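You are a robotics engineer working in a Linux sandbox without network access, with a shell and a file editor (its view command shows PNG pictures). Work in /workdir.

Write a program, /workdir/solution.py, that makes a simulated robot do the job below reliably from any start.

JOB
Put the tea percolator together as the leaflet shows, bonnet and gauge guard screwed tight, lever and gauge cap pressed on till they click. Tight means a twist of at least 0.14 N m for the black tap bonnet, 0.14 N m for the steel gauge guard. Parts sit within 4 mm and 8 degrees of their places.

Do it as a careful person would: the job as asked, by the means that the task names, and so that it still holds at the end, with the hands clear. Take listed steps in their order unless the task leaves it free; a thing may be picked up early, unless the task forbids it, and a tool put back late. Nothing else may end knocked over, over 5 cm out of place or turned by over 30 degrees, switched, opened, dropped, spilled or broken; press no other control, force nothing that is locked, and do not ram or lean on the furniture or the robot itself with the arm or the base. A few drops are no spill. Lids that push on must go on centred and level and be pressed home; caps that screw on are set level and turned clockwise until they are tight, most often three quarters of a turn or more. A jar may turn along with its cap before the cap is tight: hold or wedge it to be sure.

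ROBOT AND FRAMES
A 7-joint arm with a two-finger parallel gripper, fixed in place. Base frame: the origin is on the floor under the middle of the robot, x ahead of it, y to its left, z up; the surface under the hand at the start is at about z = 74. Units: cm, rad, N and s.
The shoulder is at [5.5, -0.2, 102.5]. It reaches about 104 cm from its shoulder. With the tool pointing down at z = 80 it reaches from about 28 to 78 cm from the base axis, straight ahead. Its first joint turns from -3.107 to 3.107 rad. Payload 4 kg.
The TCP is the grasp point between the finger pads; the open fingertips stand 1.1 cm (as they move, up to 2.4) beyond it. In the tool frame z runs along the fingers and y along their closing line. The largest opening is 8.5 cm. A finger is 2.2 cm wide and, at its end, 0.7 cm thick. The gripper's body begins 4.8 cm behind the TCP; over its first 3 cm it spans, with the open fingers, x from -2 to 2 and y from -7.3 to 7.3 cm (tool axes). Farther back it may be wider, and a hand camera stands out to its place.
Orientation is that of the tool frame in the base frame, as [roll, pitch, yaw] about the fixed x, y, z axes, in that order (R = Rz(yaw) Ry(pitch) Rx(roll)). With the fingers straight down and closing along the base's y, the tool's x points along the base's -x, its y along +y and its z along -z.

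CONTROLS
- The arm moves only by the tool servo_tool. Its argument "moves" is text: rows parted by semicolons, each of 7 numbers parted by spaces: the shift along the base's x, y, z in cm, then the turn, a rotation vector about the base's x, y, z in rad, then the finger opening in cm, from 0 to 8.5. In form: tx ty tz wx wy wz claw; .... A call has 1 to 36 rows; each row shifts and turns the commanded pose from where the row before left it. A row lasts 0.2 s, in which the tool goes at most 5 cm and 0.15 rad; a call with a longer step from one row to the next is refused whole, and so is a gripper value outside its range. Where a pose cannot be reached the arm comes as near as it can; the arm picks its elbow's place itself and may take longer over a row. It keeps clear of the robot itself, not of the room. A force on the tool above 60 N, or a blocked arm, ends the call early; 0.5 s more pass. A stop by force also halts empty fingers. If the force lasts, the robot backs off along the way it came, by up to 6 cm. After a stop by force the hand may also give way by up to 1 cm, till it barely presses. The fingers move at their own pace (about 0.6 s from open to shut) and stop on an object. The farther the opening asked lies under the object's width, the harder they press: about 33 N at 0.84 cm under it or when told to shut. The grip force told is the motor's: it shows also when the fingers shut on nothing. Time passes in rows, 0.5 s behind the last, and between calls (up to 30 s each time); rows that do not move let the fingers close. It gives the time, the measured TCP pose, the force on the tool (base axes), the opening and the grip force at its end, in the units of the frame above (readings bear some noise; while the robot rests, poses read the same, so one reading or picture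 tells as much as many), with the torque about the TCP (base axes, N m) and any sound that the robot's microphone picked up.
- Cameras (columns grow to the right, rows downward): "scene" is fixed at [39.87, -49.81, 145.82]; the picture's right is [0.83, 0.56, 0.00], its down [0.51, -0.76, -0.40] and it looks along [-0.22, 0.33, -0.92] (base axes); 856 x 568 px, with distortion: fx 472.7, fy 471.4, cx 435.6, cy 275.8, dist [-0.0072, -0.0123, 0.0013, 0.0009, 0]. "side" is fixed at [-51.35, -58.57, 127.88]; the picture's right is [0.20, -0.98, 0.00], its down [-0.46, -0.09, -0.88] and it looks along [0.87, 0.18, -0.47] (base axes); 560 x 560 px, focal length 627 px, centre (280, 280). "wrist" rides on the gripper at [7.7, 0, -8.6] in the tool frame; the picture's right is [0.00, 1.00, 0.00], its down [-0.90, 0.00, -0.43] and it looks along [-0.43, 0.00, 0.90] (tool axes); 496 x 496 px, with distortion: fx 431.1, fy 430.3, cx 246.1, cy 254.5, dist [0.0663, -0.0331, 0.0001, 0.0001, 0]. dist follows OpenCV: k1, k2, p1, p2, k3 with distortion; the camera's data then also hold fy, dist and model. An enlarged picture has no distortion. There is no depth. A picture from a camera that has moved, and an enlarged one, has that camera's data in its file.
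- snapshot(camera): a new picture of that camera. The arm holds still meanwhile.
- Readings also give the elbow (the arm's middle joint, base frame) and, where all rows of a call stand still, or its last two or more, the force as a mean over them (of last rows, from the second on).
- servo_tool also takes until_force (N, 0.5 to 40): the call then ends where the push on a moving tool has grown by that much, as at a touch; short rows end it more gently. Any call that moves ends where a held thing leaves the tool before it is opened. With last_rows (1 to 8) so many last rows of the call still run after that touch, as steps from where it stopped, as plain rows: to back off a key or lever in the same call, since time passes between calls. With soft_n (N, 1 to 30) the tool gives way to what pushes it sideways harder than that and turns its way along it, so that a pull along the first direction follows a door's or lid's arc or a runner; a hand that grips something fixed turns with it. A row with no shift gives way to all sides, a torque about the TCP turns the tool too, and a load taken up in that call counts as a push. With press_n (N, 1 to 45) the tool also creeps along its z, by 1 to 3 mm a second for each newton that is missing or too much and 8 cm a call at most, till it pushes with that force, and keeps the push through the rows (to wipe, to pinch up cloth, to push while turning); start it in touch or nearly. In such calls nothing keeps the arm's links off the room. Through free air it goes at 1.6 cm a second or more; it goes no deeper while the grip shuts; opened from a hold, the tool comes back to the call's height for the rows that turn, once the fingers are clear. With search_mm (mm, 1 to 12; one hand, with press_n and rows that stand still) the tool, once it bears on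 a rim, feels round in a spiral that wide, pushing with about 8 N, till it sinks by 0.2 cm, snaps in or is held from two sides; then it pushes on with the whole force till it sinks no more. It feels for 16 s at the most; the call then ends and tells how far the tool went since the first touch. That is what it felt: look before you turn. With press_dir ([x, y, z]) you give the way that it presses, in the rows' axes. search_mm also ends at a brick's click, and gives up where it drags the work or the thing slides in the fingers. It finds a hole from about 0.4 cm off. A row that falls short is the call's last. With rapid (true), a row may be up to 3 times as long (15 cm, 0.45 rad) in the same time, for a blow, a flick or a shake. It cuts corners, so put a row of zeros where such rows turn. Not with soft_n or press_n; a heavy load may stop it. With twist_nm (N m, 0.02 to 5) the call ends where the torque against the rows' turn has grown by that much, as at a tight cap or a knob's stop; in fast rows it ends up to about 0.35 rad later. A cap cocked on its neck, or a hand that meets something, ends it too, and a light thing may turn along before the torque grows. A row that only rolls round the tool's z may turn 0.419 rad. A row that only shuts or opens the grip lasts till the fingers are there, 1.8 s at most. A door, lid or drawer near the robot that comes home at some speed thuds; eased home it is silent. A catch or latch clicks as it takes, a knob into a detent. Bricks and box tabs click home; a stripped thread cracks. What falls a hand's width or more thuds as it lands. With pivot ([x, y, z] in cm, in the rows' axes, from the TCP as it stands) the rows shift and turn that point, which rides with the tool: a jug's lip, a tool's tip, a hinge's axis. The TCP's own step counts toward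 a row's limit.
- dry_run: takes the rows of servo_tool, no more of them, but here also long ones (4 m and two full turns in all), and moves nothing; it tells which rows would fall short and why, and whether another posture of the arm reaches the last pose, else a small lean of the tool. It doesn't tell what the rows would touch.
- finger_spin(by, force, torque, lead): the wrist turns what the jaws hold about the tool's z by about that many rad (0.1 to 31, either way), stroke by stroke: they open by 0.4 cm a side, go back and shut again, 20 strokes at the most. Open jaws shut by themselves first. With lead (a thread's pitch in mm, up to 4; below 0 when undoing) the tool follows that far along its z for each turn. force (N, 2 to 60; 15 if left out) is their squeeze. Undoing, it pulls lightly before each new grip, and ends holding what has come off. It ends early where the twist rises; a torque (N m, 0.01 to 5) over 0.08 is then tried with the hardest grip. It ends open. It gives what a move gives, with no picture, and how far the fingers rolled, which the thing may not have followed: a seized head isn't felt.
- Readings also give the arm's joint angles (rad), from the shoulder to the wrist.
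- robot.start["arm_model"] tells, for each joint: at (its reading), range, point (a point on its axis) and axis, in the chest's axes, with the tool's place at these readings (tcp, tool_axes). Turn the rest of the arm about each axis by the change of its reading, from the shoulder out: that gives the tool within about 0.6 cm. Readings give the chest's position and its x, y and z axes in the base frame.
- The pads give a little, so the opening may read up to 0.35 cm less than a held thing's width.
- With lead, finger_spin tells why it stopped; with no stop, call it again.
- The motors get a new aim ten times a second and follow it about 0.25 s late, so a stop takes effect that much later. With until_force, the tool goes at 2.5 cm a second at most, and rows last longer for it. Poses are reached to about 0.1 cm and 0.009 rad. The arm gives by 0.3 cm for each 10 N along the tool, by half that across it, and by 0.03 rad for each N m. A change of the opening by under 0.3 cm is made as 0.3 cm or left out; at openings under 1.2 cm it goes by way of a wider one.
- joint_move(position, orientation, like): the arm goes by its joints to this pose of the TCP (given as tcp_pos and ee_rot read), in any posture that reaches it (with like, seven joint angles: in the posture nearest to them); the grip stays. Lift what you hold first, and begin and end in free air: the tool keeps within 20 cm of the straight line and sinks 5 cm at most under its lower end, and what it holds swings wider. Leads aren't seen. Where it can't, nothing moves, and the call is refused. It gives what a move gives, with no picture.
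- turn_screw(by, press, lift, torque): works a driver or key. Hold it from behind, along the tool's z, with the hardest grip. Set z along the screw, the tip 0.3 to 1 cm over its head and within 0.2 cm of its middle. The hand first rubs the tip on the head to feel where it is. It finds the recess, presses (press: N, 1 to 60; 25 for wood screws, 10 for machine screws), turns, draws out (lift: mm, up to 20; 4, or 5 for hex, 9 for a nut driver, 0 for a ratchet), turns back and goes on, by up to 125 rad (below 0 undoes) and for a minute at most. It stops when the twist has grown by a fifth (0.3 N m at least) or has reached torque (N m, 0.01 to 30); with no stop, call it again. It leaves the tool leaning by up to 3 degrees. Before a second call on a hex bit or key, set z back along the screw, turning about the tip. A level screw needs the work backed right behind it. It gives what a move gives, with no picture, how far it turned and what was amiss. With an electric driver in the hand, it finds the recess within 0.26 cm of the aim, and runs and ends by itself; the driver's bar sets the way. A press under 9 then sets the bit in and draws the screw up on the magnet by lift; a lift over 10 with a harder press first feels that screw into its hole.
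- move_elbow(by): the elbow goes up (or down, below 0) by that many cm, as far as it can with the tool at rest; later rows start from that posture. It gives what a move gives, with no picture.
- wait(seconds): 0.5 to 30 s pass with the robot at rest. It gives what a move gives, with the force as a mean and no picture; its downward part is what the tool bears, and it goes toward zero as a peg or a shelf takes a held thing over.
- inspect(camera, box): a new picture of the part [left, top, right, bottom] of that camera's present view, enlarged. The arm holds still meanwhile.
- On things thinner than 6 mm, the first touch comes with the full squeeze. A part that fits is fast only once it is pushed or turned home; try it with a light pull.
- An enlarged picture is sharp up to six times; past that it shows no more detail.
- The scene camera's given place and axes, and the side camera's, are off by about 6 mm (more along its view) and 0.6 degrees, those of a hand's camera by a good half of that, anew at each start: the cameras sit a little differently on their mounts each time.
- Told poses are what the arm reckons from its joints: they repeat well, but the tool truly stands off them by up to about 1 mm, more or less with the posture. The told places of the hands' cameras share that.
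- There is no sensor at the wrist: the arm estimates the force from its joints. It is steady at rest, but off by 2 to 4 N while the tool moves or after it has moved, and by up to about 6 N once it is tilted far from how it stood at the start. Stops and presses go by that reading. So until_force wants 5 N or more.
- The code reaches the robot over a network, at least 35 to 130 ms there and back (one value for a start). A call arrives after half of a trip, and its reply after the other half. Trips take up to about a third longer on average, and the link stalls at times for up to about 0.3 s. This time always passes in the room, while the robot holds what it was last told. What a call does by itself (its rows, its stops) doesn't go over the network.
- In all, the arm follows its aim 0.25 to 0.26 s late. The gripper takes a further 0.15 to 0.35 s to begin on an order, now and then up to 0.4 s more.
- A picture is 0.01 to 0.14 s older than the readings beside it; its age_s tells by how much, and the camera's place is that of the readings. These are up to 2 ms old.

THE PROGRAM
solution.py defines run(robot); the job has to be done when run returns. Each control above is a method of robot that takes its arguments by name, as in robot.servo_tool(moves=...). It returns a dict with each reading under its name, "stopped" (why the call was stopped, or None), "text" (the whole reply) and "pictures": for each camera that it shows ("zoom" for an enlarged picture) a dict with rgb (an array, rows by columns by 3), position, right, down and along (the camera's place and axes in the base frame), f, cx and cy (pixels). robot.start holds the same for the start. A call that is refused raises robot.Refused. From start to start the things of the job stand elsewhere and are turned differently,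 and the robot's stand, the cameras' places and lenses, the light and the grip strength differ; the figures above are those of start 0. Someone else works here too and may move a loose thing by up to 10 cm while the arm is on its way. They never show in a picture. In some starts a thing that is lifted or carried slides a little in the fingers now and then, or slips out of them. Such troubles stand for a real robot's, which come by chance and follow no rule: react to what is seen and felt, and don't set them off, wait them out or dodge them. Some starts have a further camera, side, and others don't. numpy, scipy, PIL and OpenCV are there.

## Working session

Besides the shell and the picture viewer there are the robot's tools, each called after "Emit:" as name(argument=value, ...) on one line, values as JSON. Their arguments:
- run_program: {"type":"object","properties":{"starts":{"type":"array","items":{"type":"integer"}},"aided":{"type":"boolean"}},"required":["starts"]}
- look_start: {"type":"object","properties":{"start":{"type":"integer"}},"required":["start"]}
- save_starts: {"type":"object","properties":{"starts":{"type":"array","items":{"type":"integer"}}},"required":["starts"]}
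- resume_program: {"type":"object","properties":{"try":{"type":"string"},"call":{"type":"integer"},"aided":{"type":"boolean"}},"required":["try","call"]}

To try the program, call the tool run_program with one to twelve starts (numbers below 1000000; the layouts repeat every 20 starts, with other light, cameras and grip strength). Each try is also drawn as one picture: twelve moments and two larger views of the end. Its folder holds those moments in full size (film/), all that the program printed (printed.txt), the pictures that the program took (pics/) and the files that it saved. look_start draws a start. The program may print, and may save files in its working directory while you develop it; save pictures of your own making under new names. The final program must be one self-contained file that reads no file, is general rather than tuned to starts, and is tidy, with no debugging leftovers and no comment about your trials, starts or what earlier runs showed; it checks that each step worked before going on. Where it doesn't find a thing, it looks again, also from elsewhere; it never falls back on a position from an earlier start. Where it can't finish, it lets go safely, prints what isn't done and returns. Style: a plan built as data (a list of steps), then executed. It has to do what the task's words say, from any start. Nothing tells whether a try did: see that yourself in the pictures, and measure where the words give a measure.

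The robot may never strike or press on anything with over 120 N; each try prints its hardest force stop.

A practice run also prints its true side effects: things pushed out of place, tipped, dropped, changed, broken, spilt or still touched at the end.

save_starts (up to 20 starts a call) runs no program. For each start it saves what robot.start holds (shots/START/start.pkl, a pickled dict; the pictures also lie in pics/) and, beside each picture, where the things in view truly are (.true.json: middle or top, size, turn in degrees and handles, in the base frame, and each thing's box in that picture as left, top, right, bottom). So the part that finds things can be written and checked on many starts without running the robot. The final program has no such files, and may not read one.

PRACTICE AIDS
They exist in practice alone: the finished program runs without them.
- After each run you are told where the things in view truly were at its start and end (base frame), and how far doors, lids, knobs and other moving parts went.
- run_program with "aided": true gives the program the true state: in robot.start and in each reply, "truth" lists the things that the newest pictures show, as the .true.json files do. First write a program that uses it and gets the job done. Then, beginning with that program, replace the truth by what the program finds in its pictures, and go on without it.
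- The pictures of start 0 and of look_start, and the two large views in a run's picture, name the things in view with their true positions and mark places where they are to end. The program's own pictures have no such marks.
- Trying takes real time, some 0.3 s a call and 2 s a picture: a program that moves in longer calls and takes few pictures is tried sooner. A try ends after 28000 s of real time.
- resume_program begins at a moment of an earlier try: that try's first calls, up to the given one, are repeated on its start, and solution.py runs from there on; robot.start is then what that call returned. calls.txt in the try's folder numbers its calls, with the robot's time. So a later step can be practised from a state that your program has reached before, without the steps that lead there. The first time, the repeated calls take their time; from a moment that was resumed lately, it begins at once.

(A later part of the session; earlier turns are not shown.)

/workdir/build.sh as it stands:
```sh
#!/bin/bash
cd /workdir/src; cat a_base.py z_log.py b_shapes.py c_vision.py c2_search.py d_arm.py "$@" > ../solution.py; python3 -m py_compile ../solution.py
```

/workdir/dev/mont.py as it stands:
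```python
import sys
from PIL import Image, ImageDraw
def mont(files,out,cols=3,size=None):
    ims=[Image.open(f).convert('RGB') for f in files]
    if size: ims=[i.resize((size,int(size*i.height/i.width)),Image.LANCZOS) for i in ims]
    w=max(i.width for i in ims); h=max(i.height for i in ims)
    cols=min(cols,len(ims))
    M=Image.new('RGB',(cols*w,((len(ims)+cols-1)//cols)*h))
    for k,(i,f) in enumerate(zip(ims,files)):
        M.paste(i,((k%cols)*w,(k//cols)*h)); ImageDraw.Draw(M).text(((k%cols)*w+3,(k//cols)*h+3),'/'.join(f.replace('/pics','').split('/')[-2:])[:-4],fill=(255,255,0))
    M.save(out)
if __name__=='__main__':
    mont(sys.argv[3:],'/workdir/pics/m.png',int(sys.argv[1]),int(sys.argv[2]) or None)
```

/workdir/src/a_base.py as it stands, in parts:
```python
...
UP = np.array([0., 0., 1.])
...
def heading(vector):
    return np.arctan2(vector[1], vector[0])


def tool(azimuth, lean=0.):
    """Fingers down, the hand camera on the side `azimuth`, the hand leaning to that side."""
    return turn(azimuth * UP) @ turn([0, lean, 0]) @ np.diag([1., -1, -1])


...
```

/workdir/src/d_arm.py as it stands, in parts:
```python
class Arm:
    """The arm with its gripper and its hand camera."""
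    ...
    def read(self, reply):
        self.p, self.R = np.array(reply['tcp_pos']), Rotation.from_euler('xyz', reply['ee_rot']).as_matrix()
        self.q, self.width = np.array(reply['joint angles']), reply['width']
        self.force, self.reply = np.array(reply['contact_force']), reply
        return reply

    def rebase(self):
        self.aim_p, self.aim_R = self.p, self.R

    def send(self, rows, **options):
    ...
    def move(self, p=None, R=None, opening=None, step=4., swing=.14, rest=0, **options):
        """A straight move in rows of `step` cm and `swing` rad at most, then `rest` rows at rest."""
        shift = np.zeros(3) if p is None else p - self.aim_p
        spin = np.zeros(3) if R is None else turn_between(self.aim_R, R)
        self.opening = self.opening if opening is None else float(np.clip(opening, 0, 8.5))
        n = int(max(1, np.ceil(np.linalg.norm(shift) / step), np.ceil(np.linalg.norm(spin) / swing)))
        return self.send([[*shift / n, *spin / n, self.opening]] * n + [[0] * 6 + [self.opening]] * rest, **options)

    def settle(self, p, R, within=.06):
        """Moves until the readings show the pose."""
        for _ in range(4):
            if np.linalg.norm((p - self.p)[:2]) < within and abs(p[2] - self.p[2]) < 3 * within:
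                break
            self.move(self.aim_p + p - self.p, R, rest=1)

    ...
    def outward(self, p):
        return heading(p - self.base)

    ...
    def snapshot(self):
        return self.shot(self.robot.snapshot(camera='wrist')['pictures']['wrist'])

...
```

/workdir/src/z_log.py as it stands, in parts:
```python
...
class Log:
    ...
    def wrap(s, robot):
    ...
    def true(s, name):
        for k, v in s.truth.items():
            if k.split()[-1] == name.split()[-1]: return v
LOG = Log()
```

Emit:
resume_program(try="runs/015_start2", call=359, aided=true)

```text
start 2: the program ran to its end; ended at 695 s after 10 calls; force stops 0; side effects: none; picture: runs/019_start2/film.png
truly, at the start (base frame, cm): tea percolator middle [38.6, -40.4, 85.2], turned -132.0 degrees; white valve cup middle [35.7, -62.6, 75.9], turned -135.0 degrees; brass plunger middle [17.3, -45.6, 77.2], turned -135.0 degrees; orange gauge seal middle [21.1, -76.7, 75.2], turned -135.0 degrees; clear gauge tube middle [13.1, -49.9, 78.7], turned -135.0 degrees; steel riser stem middle [5.5, -57.8, 80.8], turned -135.0 degrees; steel tea basket middle [75.6, -20.9, 76.4], turned 51.0 degrees; steel basket cover middle [65.1, -32.2, 75.7], turned 25.0 degrees; percolator lid middle [56.7, -14.2, 76.8], turned -134.0 degrees; grey drip pan middle [25.1, -58.3, 75.4], turned -135.0 degrees; black tap bonnet middle [30.1, -67.5, 75.8], turned -135.0 degrees; red tap lever middle [25.6, -72.3, 77.5], turned -135.0 degrees; steel gauge guard middle [14.1, -60.1, 78.9], turned -135.0 degrees; blue gauge cap middle [9.4, -64.8, 75.9], turned -135.0 degrees; teal parts tray middle [19.8, -60.8, 75.1], turned -135.0 degrees
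truly, at the end (base frame, cm): tea percolator middle [38.6, -40.3, 85.2], turned -133.0 degrees; white valve cup middle [30.7, -32.8, 85.7], turned -135.0 degrees; brass plunger middle [30.7, -32.8, 87.8], turned -141.0 degrees; orange gauge seal middle [21.1, -76.7, 75.2], turned -135.0 degrees; clear gauge tube middle [13.1, -49.9, 78.7], turned -135.0 degrees; steel riser stem middle [5.5, -57.8, 80.8], turned -135.0 degrees; steel tea basket middle [75.6, -20.9, 76.4], turned 51.0 degrees; steel basket cover middle [65.1, -32.2, 75.7], turned 25.0 degrees; percolator lid middle [56.7, -14.2, 76.8], turned -134.0 degrees; grey drip pan middle [30.7, -32.8, 75.8], turned -133.0 degrees; black tap bonnet middle [30.6, -32.8, 86.6], turned -120.0 degrees; red tap lever middle [25.6, -72.3, 77.5], turned -135.0 degrees; steel gauge guard middle [35.1, -37.0, 89.3], turned -120.0 degrees; blue gauge cap middle [9.4, -64.8, 75.9], turned -135.0 degrees; teal parts tray middle [19.8, -60.8, 75.1], turned -135.0 degrees; teal parts tray middle [61.7, -19.1, 74.7], turned -134.0 degrees
(-56.0, [35.1, -37.0, 89.3], -133.0) 2.04
3 (-101.0, [35.1, -37.0, 89.3], -133.0) [0.37, -0.03, -0.01] 516.6 ['fingers rolled: 0.803']
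3 (-120.0, [35.1, -37.0, 89.3], -133.0) [0.28, -0.09, 0.08] 536.0 ['fingers rolled: 0.803']
6 (-120.0, [35.1, -37.0, 89.3], -133.0) [0.31, -0.18, -0.05] 561.0 ['fingers rolled: 0.803']
9 (-120.0, [35.1, -37.0, 89.3], -133.0) [0.14, 0.11, -0.01] 586.1 ['fingers rolled: 0.803']
12 (-120.0, [35.1, -37.0, 89.3], -133.0) [0.16, 0.0, -0.04] 611.6 ['fingers rolled: 0.803']
16 (-120.0, [35.1, -37.0, 89.3], -133.0) [0.14, -0.01, 0.05] 637.3 ['fingers rolled: 0.803']
20 (-120.0, [35.1, -37.0, 89.3], -133.0) [0.16, 0.21, -0.14] 663.0 ['fingers rolled: 0.803']
26 (-120.0, [35.1, -37.0, 89.3], -133.0) [0.15, -0.08, -0.15] 675.0 ['fingers rolled: 0.122']
60 (-120.0, [35.1, -37.0, 89.3], -133.0) [0.2, -0.02, 0.01] 695.2 ['fingers rolled: 0.279']
```

```bash
cd /workdir; cat > src/e_exp7.py <<'E'

def run(robot):
    robot = LOG.wrap(robot)
    arm = Arm(robot); arm.opening = 0
    site = np.array([35.09, -37.01]); z = arm.p[2] - .02
    pipe = np.radians(137)
    def roll(angle, n, **o):
        return arm.send([[0, 0, 0, 0, 0, -angle / n, arm.opening]] * n, **o)
    def series(az, span, n, opening, dz=0, reps=1):
        M = []; W = []
        for _ in range(reps):
            arm.move(opening=3, rest=3)
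            arm.move(np.r_[site, z + dz], tool(az), rest=1); arm.settle(np.r_[site, z + dz], tool(az))
            arm.move(opening=opening, rest=3)
            for i in range(n):
                r = roll(span / n, 3); M.append(r['moment'][2]); W.append(r['width'])
        print('az', round(np.degrees(az)), 'open', opening, 'dz', dz, 'mean', round(np.mean(M), 3), 'sd', round(np.std(M), 3), 'w', min(W), max(W), r['gripper_force'], np.round(M, 2)[:24])
    roll(1.5, 10)
    az = heading(arm.R[:, 0])
    out = arm.outward(arm.p)
    print(np.degrees([az, out]))
    arm.move(opening=3, rest=3); roll(-wrap(out + 1.2 - az + 2) + 2 - 0 if False else 0.001, 1)
    for o in (0, 3, 0, 3): series(out + 1.2, 2.4, 24, o)
    for o in (0, 3): 
        arm.move(opening=3, rest=3); arm.move(np.r_[site, z], tool(out + .2))
    arm.move(opening=3, rest=3)
    for t in (.1, .14, .2, .3):
        r = arm.read(robot.finger_spin(by=1.5, force=60, torque=t, lead=.01)); arm.rebase()
        print(t, r['moment'], r['clock'], r['stopped'], [l for l in r['text'].split('\n')[11:]])
E
./build.sh e_exp7.py
```

```text
(no output)
```

Emit:
resume_program(try="runs/015_start2", call=359, aided=true)

```text
start 2: the program ran to its end; ended at 685 s after 135 calls; force stops 0; side effects: none; picture: runs/020_start2/film.png
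truly, at the start (base frame, cm): tea percolator middle [38.6, -40.4, 85.2], turned -132.0 degrees; white valve cup middle [35.7, -62.6, 75.9], turned -135.0 degrees; brass plunger middle [17.3, -45.6, 77.2], turned -135.0 degrees; orange gauge seal middle [21.1, -76.7, 75.2], turned -135.0 degrees; clear gauge tube middle [13.1, -49.9, 78.7], turned -135.0 degrees; steel riser stem middle [5.5, -57.8, 80.8], turned -135.0 degrees; steel tea basket middle [75.6, -20.9, 76.4], turned 51.0 degrees; steel basket cover middle [65.1, -32.2, 75.7], turned 25.0 degrees; percolator lid middle [56.7, -14.2, 76.8], turned -134.0 degrees; grey drip pan middle [25.1, -58.3, 75.4], turned -135.0 degrees; black tap bonnet middle [30.1, -67.5, 75.8], turned -135.0 degrees; red tap lever middle [25.6, -72.3, 77.5], turned -135.0 degrees; steel gauge guard middle [14.1, -60.1, 78.9], turned -135.0 degrees; blue gauge cap middle [9.4, -64.8, 75.9], turned -135.0 degrees; teal parts tray middle [19.8, -60.8, 75.1], turned -135.0 degrees
truly, at the end (base frame, cm): tea percolator middle [33.6, -32.4, 85.2], turned -127.0 degrees; brass plunger middle [24.8, -25.8, 87.8], turned -133.0 degrees; orange gauge seal middle [21.1, -76.7, 75.2], turned -135.0 degrees; clear gauge tube middle [13.1, -49.9, 78.7], turned -135.0 degrees; steel riser stem middle [5.5, -57.8, 80.8], turned -135.0 degrees; steel tea basket middle [75.6, -20.9, 76.4], turned 51.0 degrees; steel basket cover middle [65.1, -32.2, 75.7], turned 25.0 degrees; percolator lid middle [56.7, -14.2, 76.8], turned -134.0 degrees; grey drip pan middle [24.8, -26.1, 75.8], turned -127.0 degrees; black tap bonnet middle [24.9, -25.8, 86.6], turned -114.0 degrees; red tap lever middle [25.6, -72.3, 77.5], turned -135.0 degrees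; steel gauge guard middle [29.7, -29.5, 89.3], turned -114.0 degrees; blue gauge cap middle [9.4, -64.8, 75.9], turned -135.0 degrees; teal parts tray middle [19.8, -60.8, 75.1], turned -135.0 degrees
[113.675 -51.772]
az 17 open 0 dz 0 mean 0.059 sd 0.083 w 2.04 2.29 25.5 [-0.01 -0.02  0.06  0.16  0.18  0.2   0.16  0.07  0.15  0.01  0.13 -0.03 -0.06  0.03  0.06  0.07 -0.13 -0.04  0.    0.11  0.01  0.1   0.14  0.07]
az 17 open 3 dz 0 mean -0.001 sd 0.011 w 3.04 3.04 0.0 [-0.01  0.    0.   -0.01  0.    0.01  0.   -0.02  0.   -0.01  0.01  0.   -0.01  0.   -0.02  0.    0.01  0.   -0.02  0.01  0.01  0.02 -0.01  0.01]
az 17 open 0 dz 0 mean 0.404 sd 0.122 w 1.95 2.04 24.9 [0.36 0.53 0.4  0.35 0.63 0.72 0.51 0.52 0.5  0.45 0.42 0.46 0.43 0.41 0.22 0.21 0.29 0.26 0.36 0.33 0.39 0.38 0.29 0.27]
az 17 open 3 dz 0 mean 0.074 sd 0.191 w 3.0 3.28 0.0 [ 0.25  0.42  0.38  0.47  0.38  0.24 -0.12 -0.04 -0.11 -0.06  0.09  0.08  0.   -0.11 -0.07 -0.1   0.02  0.08  0.02  0.07  0.22  0.03 -0.21 -0.16]
0.1 [-0.03, -0.06, -0.18] 678.5 the jaws are shut, and hold nothing ['chest axes: [[1.0, 0.0, 0.0], [0.0, 1.0, 0.0], [0.0, 0.0, 1.0]]', 'fingers rolled: 0.0', 'strokes: 0', 'stopped: the jaws are shut, and hold nothing']
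0.14 [-0.03, -0.07, -0.19] 680.6 the jaws are shut, and hold nothing ['chest axes: [[1.0, 0.0, 0.0], [0.0, 1.0, 0.0], [0.0, 0.0, 1.0]]', 'fingers rolled: 0.0', 'strokes: 0', 'stopped: the jaws are shut, and hold nothing']
0.2 [-0.06, -0.09, -0.17] 682.7 the jaws are shut, and hold nothing ['chest axes: [[1.0, 0.0, 0.0], [0.0, 1.0, 0.0], [0.0, 0.0, 1.0]]', 'fingers rolled: 0.0', 'strokes: 0', 'stopped: the jaws are shut, and hold nothing']
0.3 [0.0, -0.06, -0.16] 684.8 the jaws are shut, and hold nothing ['chest axes: [[1.0, 0.0, 0.0], [0.0, 1.0, 0.0], [0.0, 0.0, 1.0]]', 'fingers rolled: 0.0', 'strokes: 0', 'stopped: the jaws are shut, and hold nothing']
```

```bash
cd /workdir; grep -E "MOVED tea" runs/020_start2/log.txt | cut -c1-150 | head -30; grep -v MOVED runs/020_start2/log.txt | cut -c1-200 | sed -n '1,9p;30,36p'; python3 dev/mont.py 4 400 runs/020_start2/film/*
```

```text
MOVED tea percolator [38.2, -40.0, 85.2] -132.0 0 #13 -> [37.9, -39.9, 85.3] -131.0 0 #14
MOVED tea percolator [37.9, -39.9, 85.3] -131.0 0 #14 -> [37.7, -39.7, 85.3] -131.0 0 #15
MOVED tea percolator [37.7, -39.7, 85.3] -131.0 0 #15 -> [37.4, -39.6, 85.3] -130.0 0 #16
MOVED tea percolator [37.0, -39.4, 85.3] -129.0 0 #18 -> [36.6, -39.2, 85.2] -127.0 0 #19
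MOVED tea percolator [36.4, -39.1, 85.3] -127.0 0 #20 -> [36.1, -39.0, 85.3] -127.0 0 #21
MOVED tea percolator [36.1, -39.0, 85.3] -127.0 0 #21 -> [35.9, -38.8, 85.3] -126.0 0 #22
MOVED tea percolator [35.8, -38.7, 85.3] -126.0 0 #23 -> [35.4, -38.6, 85.3] -125.0 0 #24
MOVED tea percolator [35.4, -38.6, 85.3] -125.0 0 #24 -> [35.2, -38.4, 85.3] -124.0 0 #25
MOVED tea percolator [35.2, -38.4, 85.3] -124.0 0 #25 -> [34.8, -38.2, 85.3] -124.0 0 #26
MOVED tea percolator [34.4, -38.0, 85.3] -123.0 0 #28 -> [34.0, -37.8, 85.3] -122.0 0 #29
MOVED tea percolator [33.8, -37.7, 85.3] -122.0 0 #30 -> [33.5, -37.6, 85.3] -122.0 0 #31
MOVED tea percolator [33.3, -37.5, 85.3] -121.0 0 #32 -> [32.9, -37.3, 85.2] -121.0 0 #33
MOVED tea percolator [32.9, -37.3, 85.2] -121.0 0 #65 -> [36.2, -35.6, 87.2] -131.0 9 #66
MOVED tea percolator [36.2, -35.6, 87.2] -131.0 9 #66 -> [38.0, -37.6, 89.0] -149.0 20 #67
MOVED tea percolator [37.7, -37.6, 89.0] -149.0 19 #70 -> [38.1, -37.4, 88.9] -160.0 21 #71
MOVED tea percolator [37.7, -37.3, 88.8] -161.0 22 #73 -> [37.4, -37.2, 88.8] -162.0 23 #74
MOVED tea percolator [35.7, -37.0, 88.5] -165.0 29 #84 -> [35.4, -36.9, 88.4] -166.0 30 #85
MOVED tea percolator [34.0, -36.7, 88.1] -168.0 36 #93 -> [33.7, -36.5, 88.1] -168.0 36 #94
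MOVED tea percolator [33.5, -36.5, 88.1] -169.0 37 #95 -> [32.9, -35.5, 87.3] -133.0 17 #96
MOVED tea percolator [33.0, -35.6, 87.4] -134.0 18 #103 -> [32.7, -35.5, 87.2] -134.0 18 #104
MOVED tea percolator [32.5, -35.4, 87.1] -134.0 18 #106 -> [32.2, -35.3, 87.1] -133.0 19 #107
MOVED tea percolator [32.0, -35.3, 87.0] -133.0 19 #108 -> [33.6, -32.4, 85.2] -127.0 0 #109
   #2 servo 10  [ 35.09 -36.99  95.21] err [ 0.05  0.01 -0.03] [ 0.001 -0.002  0.002] F [-0.1, -1.7, 0.0] M [0.12, 0.05, -0.05] w 2.08 26.0 q7 -2.72 t 513.4
   #3 servo 4  [ 35.08 -36.99  95.21] err [ 0.04  0.01 -0.03] [ 0.001 -0.002  0.002] F [0.6, -1.3, 0.4] M [0.1, 0.08, -0.1] w 3.0 0.0 q7 -2.72 t 515.2 | None ['mean force: [0.3, -1.36, 0.2]']
   #4 servo 1  [ 35.08 -36.99  95.21] err [ 0.04  0.01 -0.03] [ 0.001 -0.002  0.003] F [0.0, -1.3, 0.1] M [0.12, -0.01, -0.11] w 3.0 0.0 q7 -2.72 t 516.0
   #5 servo 4  [ 35.08 -36.99  95.21] err [ 0.04  0.01 -0.03] [ 0.001 -0.002  0.003] F [0.3, -1.4, 0.3] M [0.13, 0.01, -0.12] w 3.0 0.0 q7 -2.72 t 517.4 | None ['mean force: [0.39, -1.31, 0.21]']
   #6 servo 14  [ 35.02 -36.93  95.18] err [-0.07  0.08 -0.04] [-0.002  0.002  0.966] F [0.5, -1.3, 2.0] M [0.14, 0.0, -0.19] w 3.0 0.0 q7 -3.06 t 519.5 | None ['out of reach, approached as far as the
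   #7 servo 2  [ 35.02 -36.93  95.22] err [-0.14  0.16 -0.04] [-0.001 -0.001  0.966] F [0.7, -1.3, 1.9] M [0.15, 0.03, -0.2] w 3.0 0.1 q7 -3.06 t 520.5
   #8 servo 2  [ 35.04 -37.04  95.2 ] err [-0.19  0.13 -0.06] [-0.001 -0.001  0.966] F [0.2, -1.2, 2.1] M [0.12, -0.04, -0.18] w 3.0 0.0 q7 -3.06 t 521.5
   #9 servo 4  [ 35.06 -37.04  95.22] err [-0.17  0.13 -0.04] [-0.003 -0.003  0.968] F [1.3, -1.1, 2.1] M [0.02, -0.06, -0.11] w 2.04 25.4 q7 -3.06 t 523.4 | None ['mean force: [0.95, -1.05, 1.89]']
   #10 servo 3  [ 35.04 -37.03  95.21] err [-0.19  0.14 -0.05] [-0.008 -0.004  1.064] F [6.2, -3.0, 3.3] M [0.03, -0.01, -0.01] w 2.04 25.9 q7 -3.06 t 524.6
   #31 servo 3  [ 29.07 -35.12  94.34] err [-0.57  0.17 -0.1 ] [-0.006 -0.012  0.167] F [20.3, -8.9, 12.3] M [0.45, 0.26, 0.1] w 2.25 25.7 q7 -3.07 t 550.3
   #32 servo 3  [ 28.8  -35.05  94.31] err [-0.27  0.07 -0.03] [-0.009 -0.004  0.084] F [16.5, -6.5, 11.7] M [0.06, -0.11, 0.14] w 2.25 25.9 q7 -3.07 t 551.5
   #33 servo 3  [ 28.41 -34.93  94.26] err [-0.66  0.19 -0.08] [-0.01  -0.011  0.167] F [16.5, -5.2, 12.9] M [0.14, 0.18, 0.07] w 2.29 25.5 q7 -3.06 t 552.7
   #34 servo 4  [ 28.43 -34.95  94.3 ] err [ 0.02 -0.02  0.04] [0.006 0.006 0.005] F [0.8, -0.1, 2.3] M [0.07, 0.17, 0.01] w 3.04 0.0 q7 -3.07 t 555.4 | None ['mean force: [1.14, -0.17, 2.38]']
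   #35 servo 6  [ 28.43 -34.95  94.29] err [-6.66  2.06 -0.93] [-0.119 -0.069  0.614] F [0.8, 0.0, 2.3] M [0.05, 0.16, -0.01] w 3.04 0.1 q7 -3.07 t 556.2 | None ['out of reach, approached as far as th
   #36 servo 6  [ 28.43 -34.95  94.29] err [-6.66  2.06 -0.93] [-0.119 -0.069  0.614] F [0.7, -0.2, 2.1] M [0.09, 0.15, 0.0] w 3.04 0.1 q7 -3.07 t 557.0 | None ['out of reach, approached as far as the
   #37 servo 6  [ 28.43 -34.95  94.29] err [-6.66  2.06 -0.93] [-0.119 -0.069  0.614] F [0.9, -0.2, 2.1] M [0.07, 0.19, 0.01] w 3.04 0.0 q7 -3.07 t 557.8 | None ['out of reach, approached as far as th
```

View /workdir/pics/m.png

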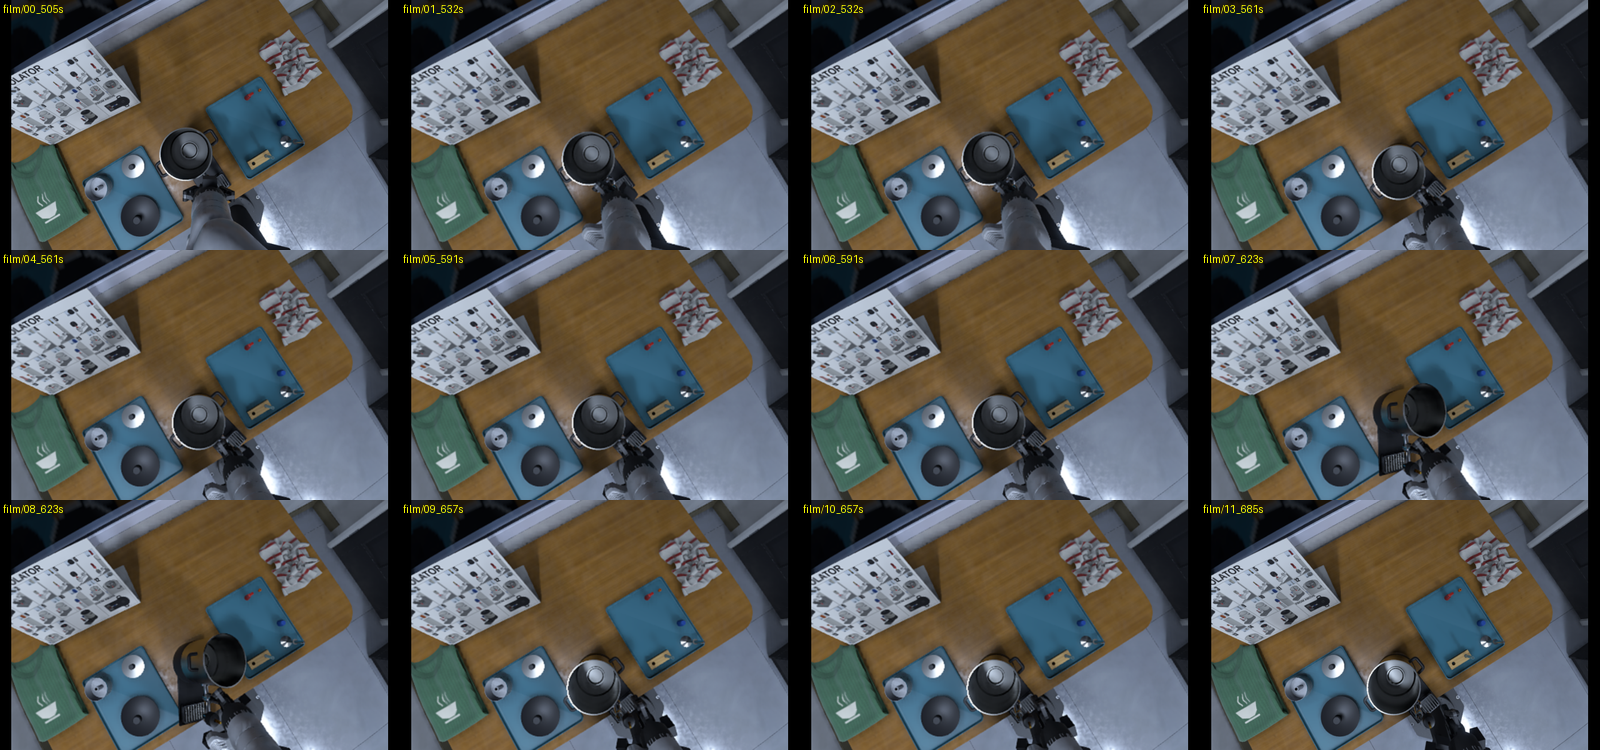

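```bash
cd /workdir; cat > src/e_exp7.py <<'E'

def run(robot):
    robot = LOG.wrap(robot)
    arm = Arm(robot); arm.opening = 0
    site = np.array([35.09, -37.01]); z = arm.p[2] - .02
    pipe = np.radians(137); out = pipe - np.pi
    def roll(angle, n, **o):
        return arm.send([[0, 0, 0, 0, 0, -angle / n, arm.opening]] * n, **o)
    def series(az, span, n, opening, dz=0, reps=1, **o):
        M = []; W = []
        for _ in range(reps):
            arm.move(opening=3, rest=3)
            arm.move(np.r_[site, z], tool(az), rest=1); arm.move(np.r_[site, z + dz], rest=1); arm.settle(np.r_[site, z + dz], tool(az))
            arm.move(opening=opening, rest=3)
            for i in range(n):
                r = roll(span / n, 3, **o); M.append(r['moment'][2]); W.append(r['width'])
        print('az', round(np.degrees(az)), 'open', opening, 'dz', dz, o, 'mean', round(np.mean(M), 3), 'sd', round(np.std(M), 3), 'w', min(W), max(W), r['gripper_force'], np.round(M, 2)[:24], LOG.true('percolator')['centre'])
    roll(1.1, 10)
    arm.move(opening=3, rest=3); roll(-3, 8)
    for o in (0, 3, 0, 3): series(out + 1.2, 2.4, 24, o)
    for o in (0, 3): series(out + .2, .4, 6, o, -2.5, 4)
    arm.move(opening=3, rest=3); arm.move(np.r_[site, z], tool(out + .2))
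    for t in (.1, .14, .2, .3):
        r = arm.read(robot.finger_spin(by=1.5, force=60, torque=t, lead=.1)); arm.rebase()
        print(t, r['moment'], r['clock'], r['stopped'], [l for l in r['text'].split('\n')[12:]])
E
./build.sh e_exp7.py
```

```text
(no output)
```

Emit:
resume_program(try="runs/015_start2", call=359, aided=true)

```text
start 2: the program ran to its end; ended at 846 s after 221 calls; force stops 0; side effects: none; picture: runs/021_start2/film.png
truly, at the start (base frame, cm): tea percolator middle [38.6, -40.4, 85.2], turned -132.0 degrees; white valve cup middle [35.7, -62.6, 75.9], turned -135.0 degrees; brass plunger middle [17.3, -45.6, 77.2], turned -135.0 degrees; orange gauge seal middle [21.1, -76.7, 75.2], turned -135.0 degrees; clear gauge tube middle [13.1, -49.9, 78.7], turned -135.0 degrees; steel riser stem middle [5.5, -57.8, 80.8], turned -135.0 degrees; steel tea basket middle [75.6, -20.9, 76.4], turned 51.0 degrees; steel basket cover middle [65.1, -32.2, 75.7], turned 25.0 degrees; percolator lid middle [56.7, -14.2, 76.8], turned -134.0 degrees; grey drip pan middle [25.1, -58.3, 75.4], turned -135.0 degrees; black tap bonnet middle [30.1, -67.5, 75.8], turned -135.0 degrees; red tap lever middle [25.6, -72.3, 77.5], turned -135.0 degrees; steel gauge guard middle [14.1, -60.1, 78.9], turned -135.0 degrees; blue gauge cap middle [9.4, -64.8, 75.9], turned -135.0 degrees; teal parts tray middle [19.8, -60.8, 75.1], turned -135.0 degrees
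truly, at the end (base frame, cm): tea percolator middle [38.6, -40.3, 85.2], turned -133.0 degrees; brass plunger middle [30.7, -32.8, 87.8], turned -141.0 degrees; orange gauge seal middle [21.1, -76.7, 75.2], turned -135.0 degrees; clear gauge tube middle [13.1, -49.9, 78.7], turned -135.0 degrees; steel riser stem middle [5.5, -57.8, 80.8], turned -135.0 degrees; steel tea basket middle [75.6, -20.9, 76.4], turned 51.0 degrees; steel basket cover middle [65.1, -32.2, 75.7], turned 25.0 degrees; percolator lid middle [56.7, -14.2, 76.8], turned -134.0 degrees; grey drip pan middle [30.7, -32.8, 75.8], turned -133.0 degrees; black tap bonnet middle [30.6, -32.8, 86.6], turned -121.0 degrees; red tap lever middle [25.6, -72.3, 77.5], turned -135.0 degrees; steel gauge guard middle [35.1, -36.9, 89.3], turned -120.0 degrees; blue gauge cap middle [9.4, -64.8, 75.9], turned -135.0 degrees; teal parts tray middle [19.8, -60.8, 75.1], turned -135.0 degrees; teal parts tray middle [61.7, -19.1, 74.7], turned -134.0 degrees
az 26 open 0 dz 0 {} mean 0.079 sd 0.102 w 2.04 2.08 25.6 [ 0.13  0.2   0.17 -0.07  0.02  0.02  0.23  0.18  0.18  0.    0.08 -0.09  0.18  0.    0.28 -0.01  0.04  0.07 -0.02 -0.04  0.1  -0.05  0.18  0.12] [38.6, -40.3, 85.2]
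az 26 open 3 dz 0 {} mean -0.015 sd 0.084 w 2.96 2.96 0.1 [-0.05 -0.12 -0.1  -0.05 -0.07  0.08 -0.11 -0.06  0.04 -0.09  0.01 -0.04  0.14  0.03 -0.03 -0.07 -0.07 -0.12 -0.02  0.16  0.02  0.18  0.01 -0.03] [38.6, -40.3, 85.2]
az 26 open 0 dz 0 {} mean 0.093 sd 0.103 w 2.04 2.08 26.1 [ 0.04  0.13  0.11  0.18  0.11 -0.01  0.02  0.2   0.17  0.01  0.06 -0.11  0.15  0.09  0.    0.13  0.11  0.22  0.28  0.18 -0.04 -0.09  0.02  0.27] [38.6, -40.3, 85.2]
az 26 open 3 dz 0 {} mean -0.048 sd 0.09 w 2.96 2.96 0.0 [ 0.02 -0.11 -0.08 -0.1  -0.01  0.04 -0.08  0.04 -0.1  -0.29 -0.12  0.   -0.15  0.    0.14  0.01  0.    0.1  -0.14 -0.02 -0.07  0.   -0.1  -0.13] [38.6, -40.3, 85.2]
az -32 open 0 dz -2.5 {} mean 0.127 sd 0.104 w 2.04 2.08 26.1 [ 0.04  0.01  0.09  0.18  0.25  0.25  0.07  0.12  0.01  0.16  0.23  0.3   0.03 -0.02 -0.01  0.09  0.04  0.25  0.18  0.12  0.01  0.1   0.34  0.21] [38.6, -40.3, 85.2]
az -32 open 3 dz -2.5 {} mean -0.053 sd 0.075 w 3.0 3.0 0.0 [ 0.06  0.01 -0.09 -0.22 -0.13 -0.01 -0.04 -0.1  -0.02  0.06  0.   -0.02 -0.14 -0.13 -0.08  0.06  0.07 -0.03 -0.11 -0.01 -0.09 -0.13 -0.13 -0.05] [38.6, -40.3, 85.2]
0.1 [-0.09, 0.0, 0.0] 809.5 the twist at the wrist rose to the torque asked for ['fingers rolled: 0.035', 'strokes: 2', 'stopped: the twist at the wrist rose to the torque asked for']
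0.14 [0.41, 0.11, 0.01] 822.8 the twist at the wrist rose to the torque asked for ['fingers rolled: 0.035', 'strokes: 2', 'stopped: the twist at the wrist rose to the torque asked for']
0.2 [-0.17, 0.05, -0.13] 837.1 the twist at the wrist rose to the torque asked for ['fingers rolled: 0.524', 'strokes: 2', 'stopped: the twist at the wrist rose to the torque asked for']
0.3 [-0.08, 0.05, -0.14] 845.8 None ['fingers rolled: 1.501', 'strokes: 2']
```

```bash
cd /workdir; cat > src/e_exp7.py <<'E'

def run(robot):
    robot = LOG.wrap(robot)
    arm = Arm(robot); arm.opening = 0
    site = np.array([35.09, -37.01]); z = arm.p[2] - .02
    pipe = np.radians(137); out = pipe - np.pi
    def roll(angle, n, **o):
        return arm.send([[0, 0, 0, 0, 0, -angle / n, arm.opening]] * n, **o)
    def at(az, dz):
        arm.move(opening=3, rest=3)
        arm.move(np.r_[site, z], rest=1); arm.move(R=tool(az)); arm.move(np.r_[site, z + dz], rest=1); arm.settle(np.r_[site, z + dz], tool(az))
        arm.move(opening=0, rest=3)
    roll(1.1, 10)
    arm.move(opening=3, rest=3); roll(-3, 8)
    # axial slip
    at(out, 0)
    for step in (.05, .15, .15):
        p = arm.p; r = arm.move(arm.aim_p - 1.3 * UP, step=step); print('down', step, r['contact_force'], arm.p - p, r['width'], r['gripper_force']); arm.aim_p = arm.aim_p
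        r = arm.move(rest=5); print('   rest', r['contact_force'], arm.p - p)
    # slots
    for k in range(5):
        ws = []
        for da in (-.25, .25):
            at(out + da, -3); ws.append(arm.width)
        print('yaw', LOG.true('guard')['yaw'], ws)
        at(out, 0); roll(-.6, 4)
    roll(3.3, 12)
    print('yaw', LOG.true('guard')['yaw'])
    at(out + .2, -3)
    for f in (8, 14, 18, 22, 26, 30, 36):
        p = arm.p
        r = arm.move(arm.aim_p - .9 * UP, step=.1, until_force=f); print('until', f, bool(r['stopped']), r['contact_force'], arm.p - p)
        at(out + .2, -3)
    arm.move(opening=3, rest=3)
    r = arm.move(arm.aim_p - 4 * UP, step=.2, until_force=8); print('palm', r['contact_force'], arm.p[2] - z, r['stopped'])
    arm.snapshot(); robot.snapshot(camera='scene'); robot.snapshot(camera='side')
    print(LOG.true('percolator'))
E
./build.sh e_exp7.py
```

```text
(no output)
```

Emit:
resume_program(try="runs/015_start2", call=359, aided=true)

```text
start 2: the program ran to its end; ended at 744 s after 151 calls; force stops 0; side effects: pot guard is still touched; picture: runs/022_start2/film.png
truly, at the start (base frame, cm): tea percolator middle [38.6, -40.4, 85.2], turned -132.0 degrees; white valve cup middle [35.7, -62.6, 75.9], turned -135.0 degrees; brass plunger middle [17.3, -45.6, 77.2], turned -135.0 degrees; orange gauge seal middle [21.1, -76.7, 75.2], turned -135.0 degrees; clear gauge tube middle [13.1, -49.9, 78.7], turned -135.0 degrees; steel riser stem middle [5.5, -57.8, 80.8], turned -135.0 degrees; steel tea basket middle [75.6, -20.9, 76.4], turned 51.0 degrees; steel basket cover middle [65.1, -32.2, 75.7], turned 25.0 degrees; percolator lid middle [56.7, -14.2, 76.8], turned -134.0 degrees; grey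 drip pan middle [25.1, -58.3, 75.4], turned -135.0 degrees; black tap bonnet middle [30.1, -67.5, 75.8], turned -135.0 degrees; red tap lever middle [25.6, -72.3, 77.5], turned -135.0 degrees; steel gauge guard middle [14.1, -60.1, 78.9], turned -135.0 degrees; blue gauge cap middle [9.4, -64.8, 75.9], turned -135.0 degrees; teal parts tray middle [19.8, -60.8, 75.1], turned -135.0 degrees
truly, at the end (base frame, cm): tea percolator middle [38.6, -40.3, 85.2], turned -133.0 degrees; brass plunger middle [30.7, -32.8, 87.8], turned -141.0 degrees; orange gauge seal middle [21.1, -76.7, 75.2], turned -135.0 degrees; clear gauge tube middle [13.1, -49.9, 78.7], turned -135.0 degrees; steel riser stem middle [5.5, -57.8, 80.8], turned -135.0 degrees; steel tea basket middle [75.6, -20.9, 76.4], turned 51.0 degrees; steel basket cover middle [65.1, -32.2, 75.7], turned 25.0 degrees; percolator lid middle [56.7, -14.2, 76.8], turned -134.0 degrees; grey drip pan middle [30.7, -32.8, 75.8], turned -133.0 degrees; black tap bonnet middle [30.6, -32.8, 86.6], turned -120.0 degrees; red tap lever middle [25.6, -72.3, 77.5], turned -135.0 degrees; steel gauge guard middle [35.1, -37.0, 89.3], turned -118.0 degrees; blue gauge cap middle [9.4, -64.8, 75.9], turned -135.0 degrees; teal parts tray middle [19.8, -60.8, 75.1], turned -135.0 degrees; teal parts tray middle [61.7, -19.1, 74.7], turned -134.0 degrees
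down 0.05 [-2.1, -1.3, 15.0] [ 0.07 -0.09 -0.64] 2.04 25.6
   rest [-2.1, -0.8, 14.8] [ 0.07 -0.09 -0.64]
down 0.15 [-0.5, -4.0, 15.8] [ 0.07 -0.05 -1.21] 2.04 25.7
   rest [-0.6, -4.1, 15.9] [ 0.07 -0.05 -1.21]
down 0.15 [-2.9, -1.4, 17.2] [-0.01  0.01 -1.12] 2.04 25.6
   rest [-2.9, -1.1, 17.2] [-0.01  0.01 -1.12]
yaw -114.0 [2.08, 2.08]
yaw -86.0 [2.08, 2.08]
yaw -52.0 [2.08, 2.08]
yaw -19.0 [2.08, 2.08]
yaw 15.0 [2.04, 2.04]
yaw -118.0
until 8 True [0.2, -0.3, 1.5] [0. 0. 0.]
until 14 False [-0.5, 0.2, 13.3] [ 0.04  0.   -0.16]
until 18 False [-0.7, 1.2, 13.7] [ 0.04 -0.02 -0.14]
until 22 False [-1.5, 1.8, 14.4] [ 0.06 -0.02 -0.26]
until 26 False [-1.1, 2.9, 14.2] [ 0.04 -0.01 -0.27]
until 30 False [-1.0, 2.3, 14.3] [ 0.05 -0.02 -0.19]
until 36 False [-1.7, 1.6, 14.4] [ 0.06 -0.02 -0.22]
palm [0.3, -0.2, 2.2] -6.189999999999998 stopped in row 20: the force on the tool changed by as much as was asked; the commanded pose now lies on the row's line, as far along as the tool got
{'name': 'tea percolator', 'centre': [38.6, -40.3, 85.2], 'size': [21.9, 29.3, 22.5], 'yaw': -133.0, 'tilt': 0, 'foot_top_z': [74.0, 96.5], 'n': 151}
```

```bash
cd /workdir; grep -v MOVED runs/022_start2/log.txt | grep "servo 12" | cut -c1-250; cat > src/e_exp7.py <<'E'

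def run(robot):
    robot = LOG.wrap(robot)
    arm = Arm(robot); arm.opening = 0
    site = np.array([35.09, -37.01]); z = arm.p[2] - .02
    pipe = np.radians(137); out = pipe - np.pi
    def roll(angle, n, **o):
        return arm.send([[0, 0, 0, 0, 0, -angle / n, arm.opening]] * n, **o)
    def at(az, dz):
        arm.move(opening=3, rest=3)
        arm.move(np.r_[site, z + dz], tool(az), rest=1); arm.settle(np.r_[site, z + dz], tool(az))
        arm.move(opening=0, rest=3)
    roll(1.3, 10)
    print('yaw', LOG.true('guard')['yaw'])
    arm.move(opening=3, rest=3); roll(-3, 8); at(out, 0)
    for press in (0, 20, 35):
        M = []
        for rep in range(3):
            at(out + .4, -5.7)
            if press:
                r = arm.move(rest=10, press_n=press + 10); print('  pressed', arm.p[2] - z, r['contact_force'], r['width'], r['gripper_force'])
            for i in range(7):
                r = roll(.11, 3, **(dict(press_n=press + 10) if press else {})); M.append(r['moment'][2])
            print('  ', press, arm.p - np.r_[site, z], r['contact_force'], r['width'], LOG.true('guard')['yaw'], LOG.true('percolator')['centre'], LOG.true('percolator')['yaw'])
            arm.aim_p = arm.p - .03 * max(arm.force[2] - 1.5, 0) * UP; arm.move(arm.p + .2 * UP)
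        print(press, np.mean(M), np.std(M), np.round(M, 2))
    robot.snapshot(camera='scene'); robot.snapshot(camera='side')
    arm.move(opening=3, rest=3); arm.move(arm.p + 12 * UP)
E
./build.sh e_exp7.py
```

```text
   #97 servo 12  [ 35.13 -37.01  95.27] err [0.04 0.   0.05] [-0.002 -0.005  0.007] F [2.9, -1.4, 0.6] M [0.19, -0.14, 0.03] w 2.04 26.1 q7 -1.98 t 659.1
```

Emit:
resume_program(try="runs/015_start2", call=359, aided=true)

```text
start 2: the program ran to its end; ended at 704 s after 139 calls; force stops 0; side effects: none; picture: runs/023_start2/film.png
truly, at the start (base frame, cm): tea percolator middle [38.6, -40.4, 85.2], turned -132.0 degrees; white valve cup middle [35.7, -62.6, 75.9], turned -135.0 degrees; brass plunger middle [17.3, -45.6, 77.2], turned -135.0 degrees; orange gauge seal middle [21.1, -76.7, 75.2], turned -135.0 degrees; clear gauge tube middle [13.1, -49.9, 78.7], turned -135.0 degrees; steel riser stem middle [5.5, -57.8, 80.8], turned -135.0 degrees; steel tea basket middle [75.6, -20.9, 76.4], turned 51.0 degrees; steel basket cover middle [65.1, -32.2, 75.7], turned 25.0 degrees; percolator lid middle [56.7, -14.2, 76.8], turned -134.0 degrees; grey drip pan middle [25.1, -58.3, 75.4], turned -135.0 degrees; black tap bonnet middle [30.1, -67.5, 75.8], turned -135.0 degrees; red tap lever middle [25.6, -72.3, 77.5], turned -135.0 degrees; steel gauge guard middle [14.1, -60.1, 78.9], turned -135.0 degrees; blue gauge cap middle [9.4, -64.8, 75.9], turned -135.0 degrees; teal parts tray middle [19.8, -60.8, 75.1], turned -135.0 degrees
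truly, at the end (base frame, cm): tea percolator middle [38.7, -40.3, 85.2], turned -133.0 degrees; brass plunger middle [30.7, -32.8, 87.8], turned -141.0 degrees; orange gauge seal middle [21.1, -76.7, 75.2], turned -135.0 degrees; clear gauge tube middle [13.1, -49.9, 78.7], turned -135.0 degrees; steel riser stem middle [5.5, -57.8, 80.8], turned -135.0 degrees; steel tea basket middle [75.6, -20.9, 76.4], turned 51.0 degrees; steel basket cover middle [65.1, -32.2, 75.7], turned 25.0 degrees; percolator lid middle [56.7, -14.2, 76.8], turned -134.0 degrees; grey drip pan middle [30.7, -32.8, 75.8], turned -133.0 degrees; black tap bonnet middle [30.7, -32.8, 86.6], turned -121.0 degrees; red tap lever middle [25.6, -72.3, 77.5], turned -135.0 degrees; steel gauge guard middle [35.1, -37.0, 89.3], turned -120.0 degrees; blue gauge cap middle [9.4, -64.8, 75.9], turned -135.0 degrees; teal parts tray middle [19.8, -60.8, 75.1], turned -135.0 degrees; teal parts tray middle [61.7, -19.1, 74.7], turned -134.0 degrees
yaw -119.0
   0 [-0.05  0.11 -5.72] [-0.5, 2.4, -0.4] 2.16 -120.0 [38.6, -40.3, 85.2] -133.0
   0 [-0.04  0.11 -5.65] [-1.1, 2.5, 0.3] 2.16 -120.0 [38.6, -40.3, 85.2] -133.0
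   0 [-0.01  0.02 -5.57] [1.3, -0.5, 4.0] 2.12 -120.0 [38.6, -40.3, 85.2] -133.0
0 0.26333333333333336 0.14068991006341144 [0.27 0.35 0.29 0.35 0.42 0.5  0.29 0.43 0.29 0.12 0.31 0.44 0.43 0.24 0.18 0.02 0.   0.08 0.14 0.27 0.11]
  pressed -5.689999999999998 [-4.8, 4.3, 30.1] 2.12 25.6
   20 [ 0.01  0.   -5.94] [-4.2, 2.6, 27.2] 2.25 -120.0 [38.6, -40.3, 85.2] -133.0
  pressed -5.75 [-4.3, 2.8, 28.9] 2.12 25.9
   20 [ 0.16 -0.26 -6.22] [-3.5, -1.6, 29.7] 2.29 -120.0 [38.6, -40.3, 85.2] -133.0
  pressed -5.670000000000002 [-4.9, 2.7, 31.2] 2.12 25.6
   20 [ 0.03  0.05 -5.94] [-3.1, 6.6, 28.2] 2.25 -120.0 [38.6, -40.3, 85.2] -133.0
20 0.3780952380952381 0.1780481221098613 [ 0.45  0.51 -0.01  0.33  0.34  0.49  0.3   0.45  0.22  0.13  0.4   0.58  0.36  0.77  0.32  0.41  0.14  0.16  0.56  0.56  0.47]
  pressed -5.829999999999998 [-7.2, 4.7, 46.2] 2.16 25.8
   35 [ 0.18 -0.23 -6.22] [-7.6, 3.1, 45.3] 2.29 -120.0 [38.6, -40.3, 85.2] -133.0
  pressed -5.789999999999992 [-6.2, 4.0, 41.2] 2.16 26.0
   35 [ 0.15 -0.14 -6.22] [-7.4, 2.6, 44.4] 2.29 -120.0 [38.7, -40.3, 85.2] -133.0
  pressed -6.209999999999994 [-2.9, 4.0, 41.5] 2.21 26.2
   35 [ 0.14 -0.14 -6.22] [-9.3, 5.8, 46.9] 2.29 -120.0 [38.7, -40.3, 85.2] -133.0
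35 1.0414285714285714 0.22327189732712543 [0.59 1.06 1.02 1.03 1.23 1.2  1.02 0.42 0.94 0.96 0.92 1.33 1.09 1.09 1.17 1.03 0.86 1.   1.4  1.3  1.21]
```

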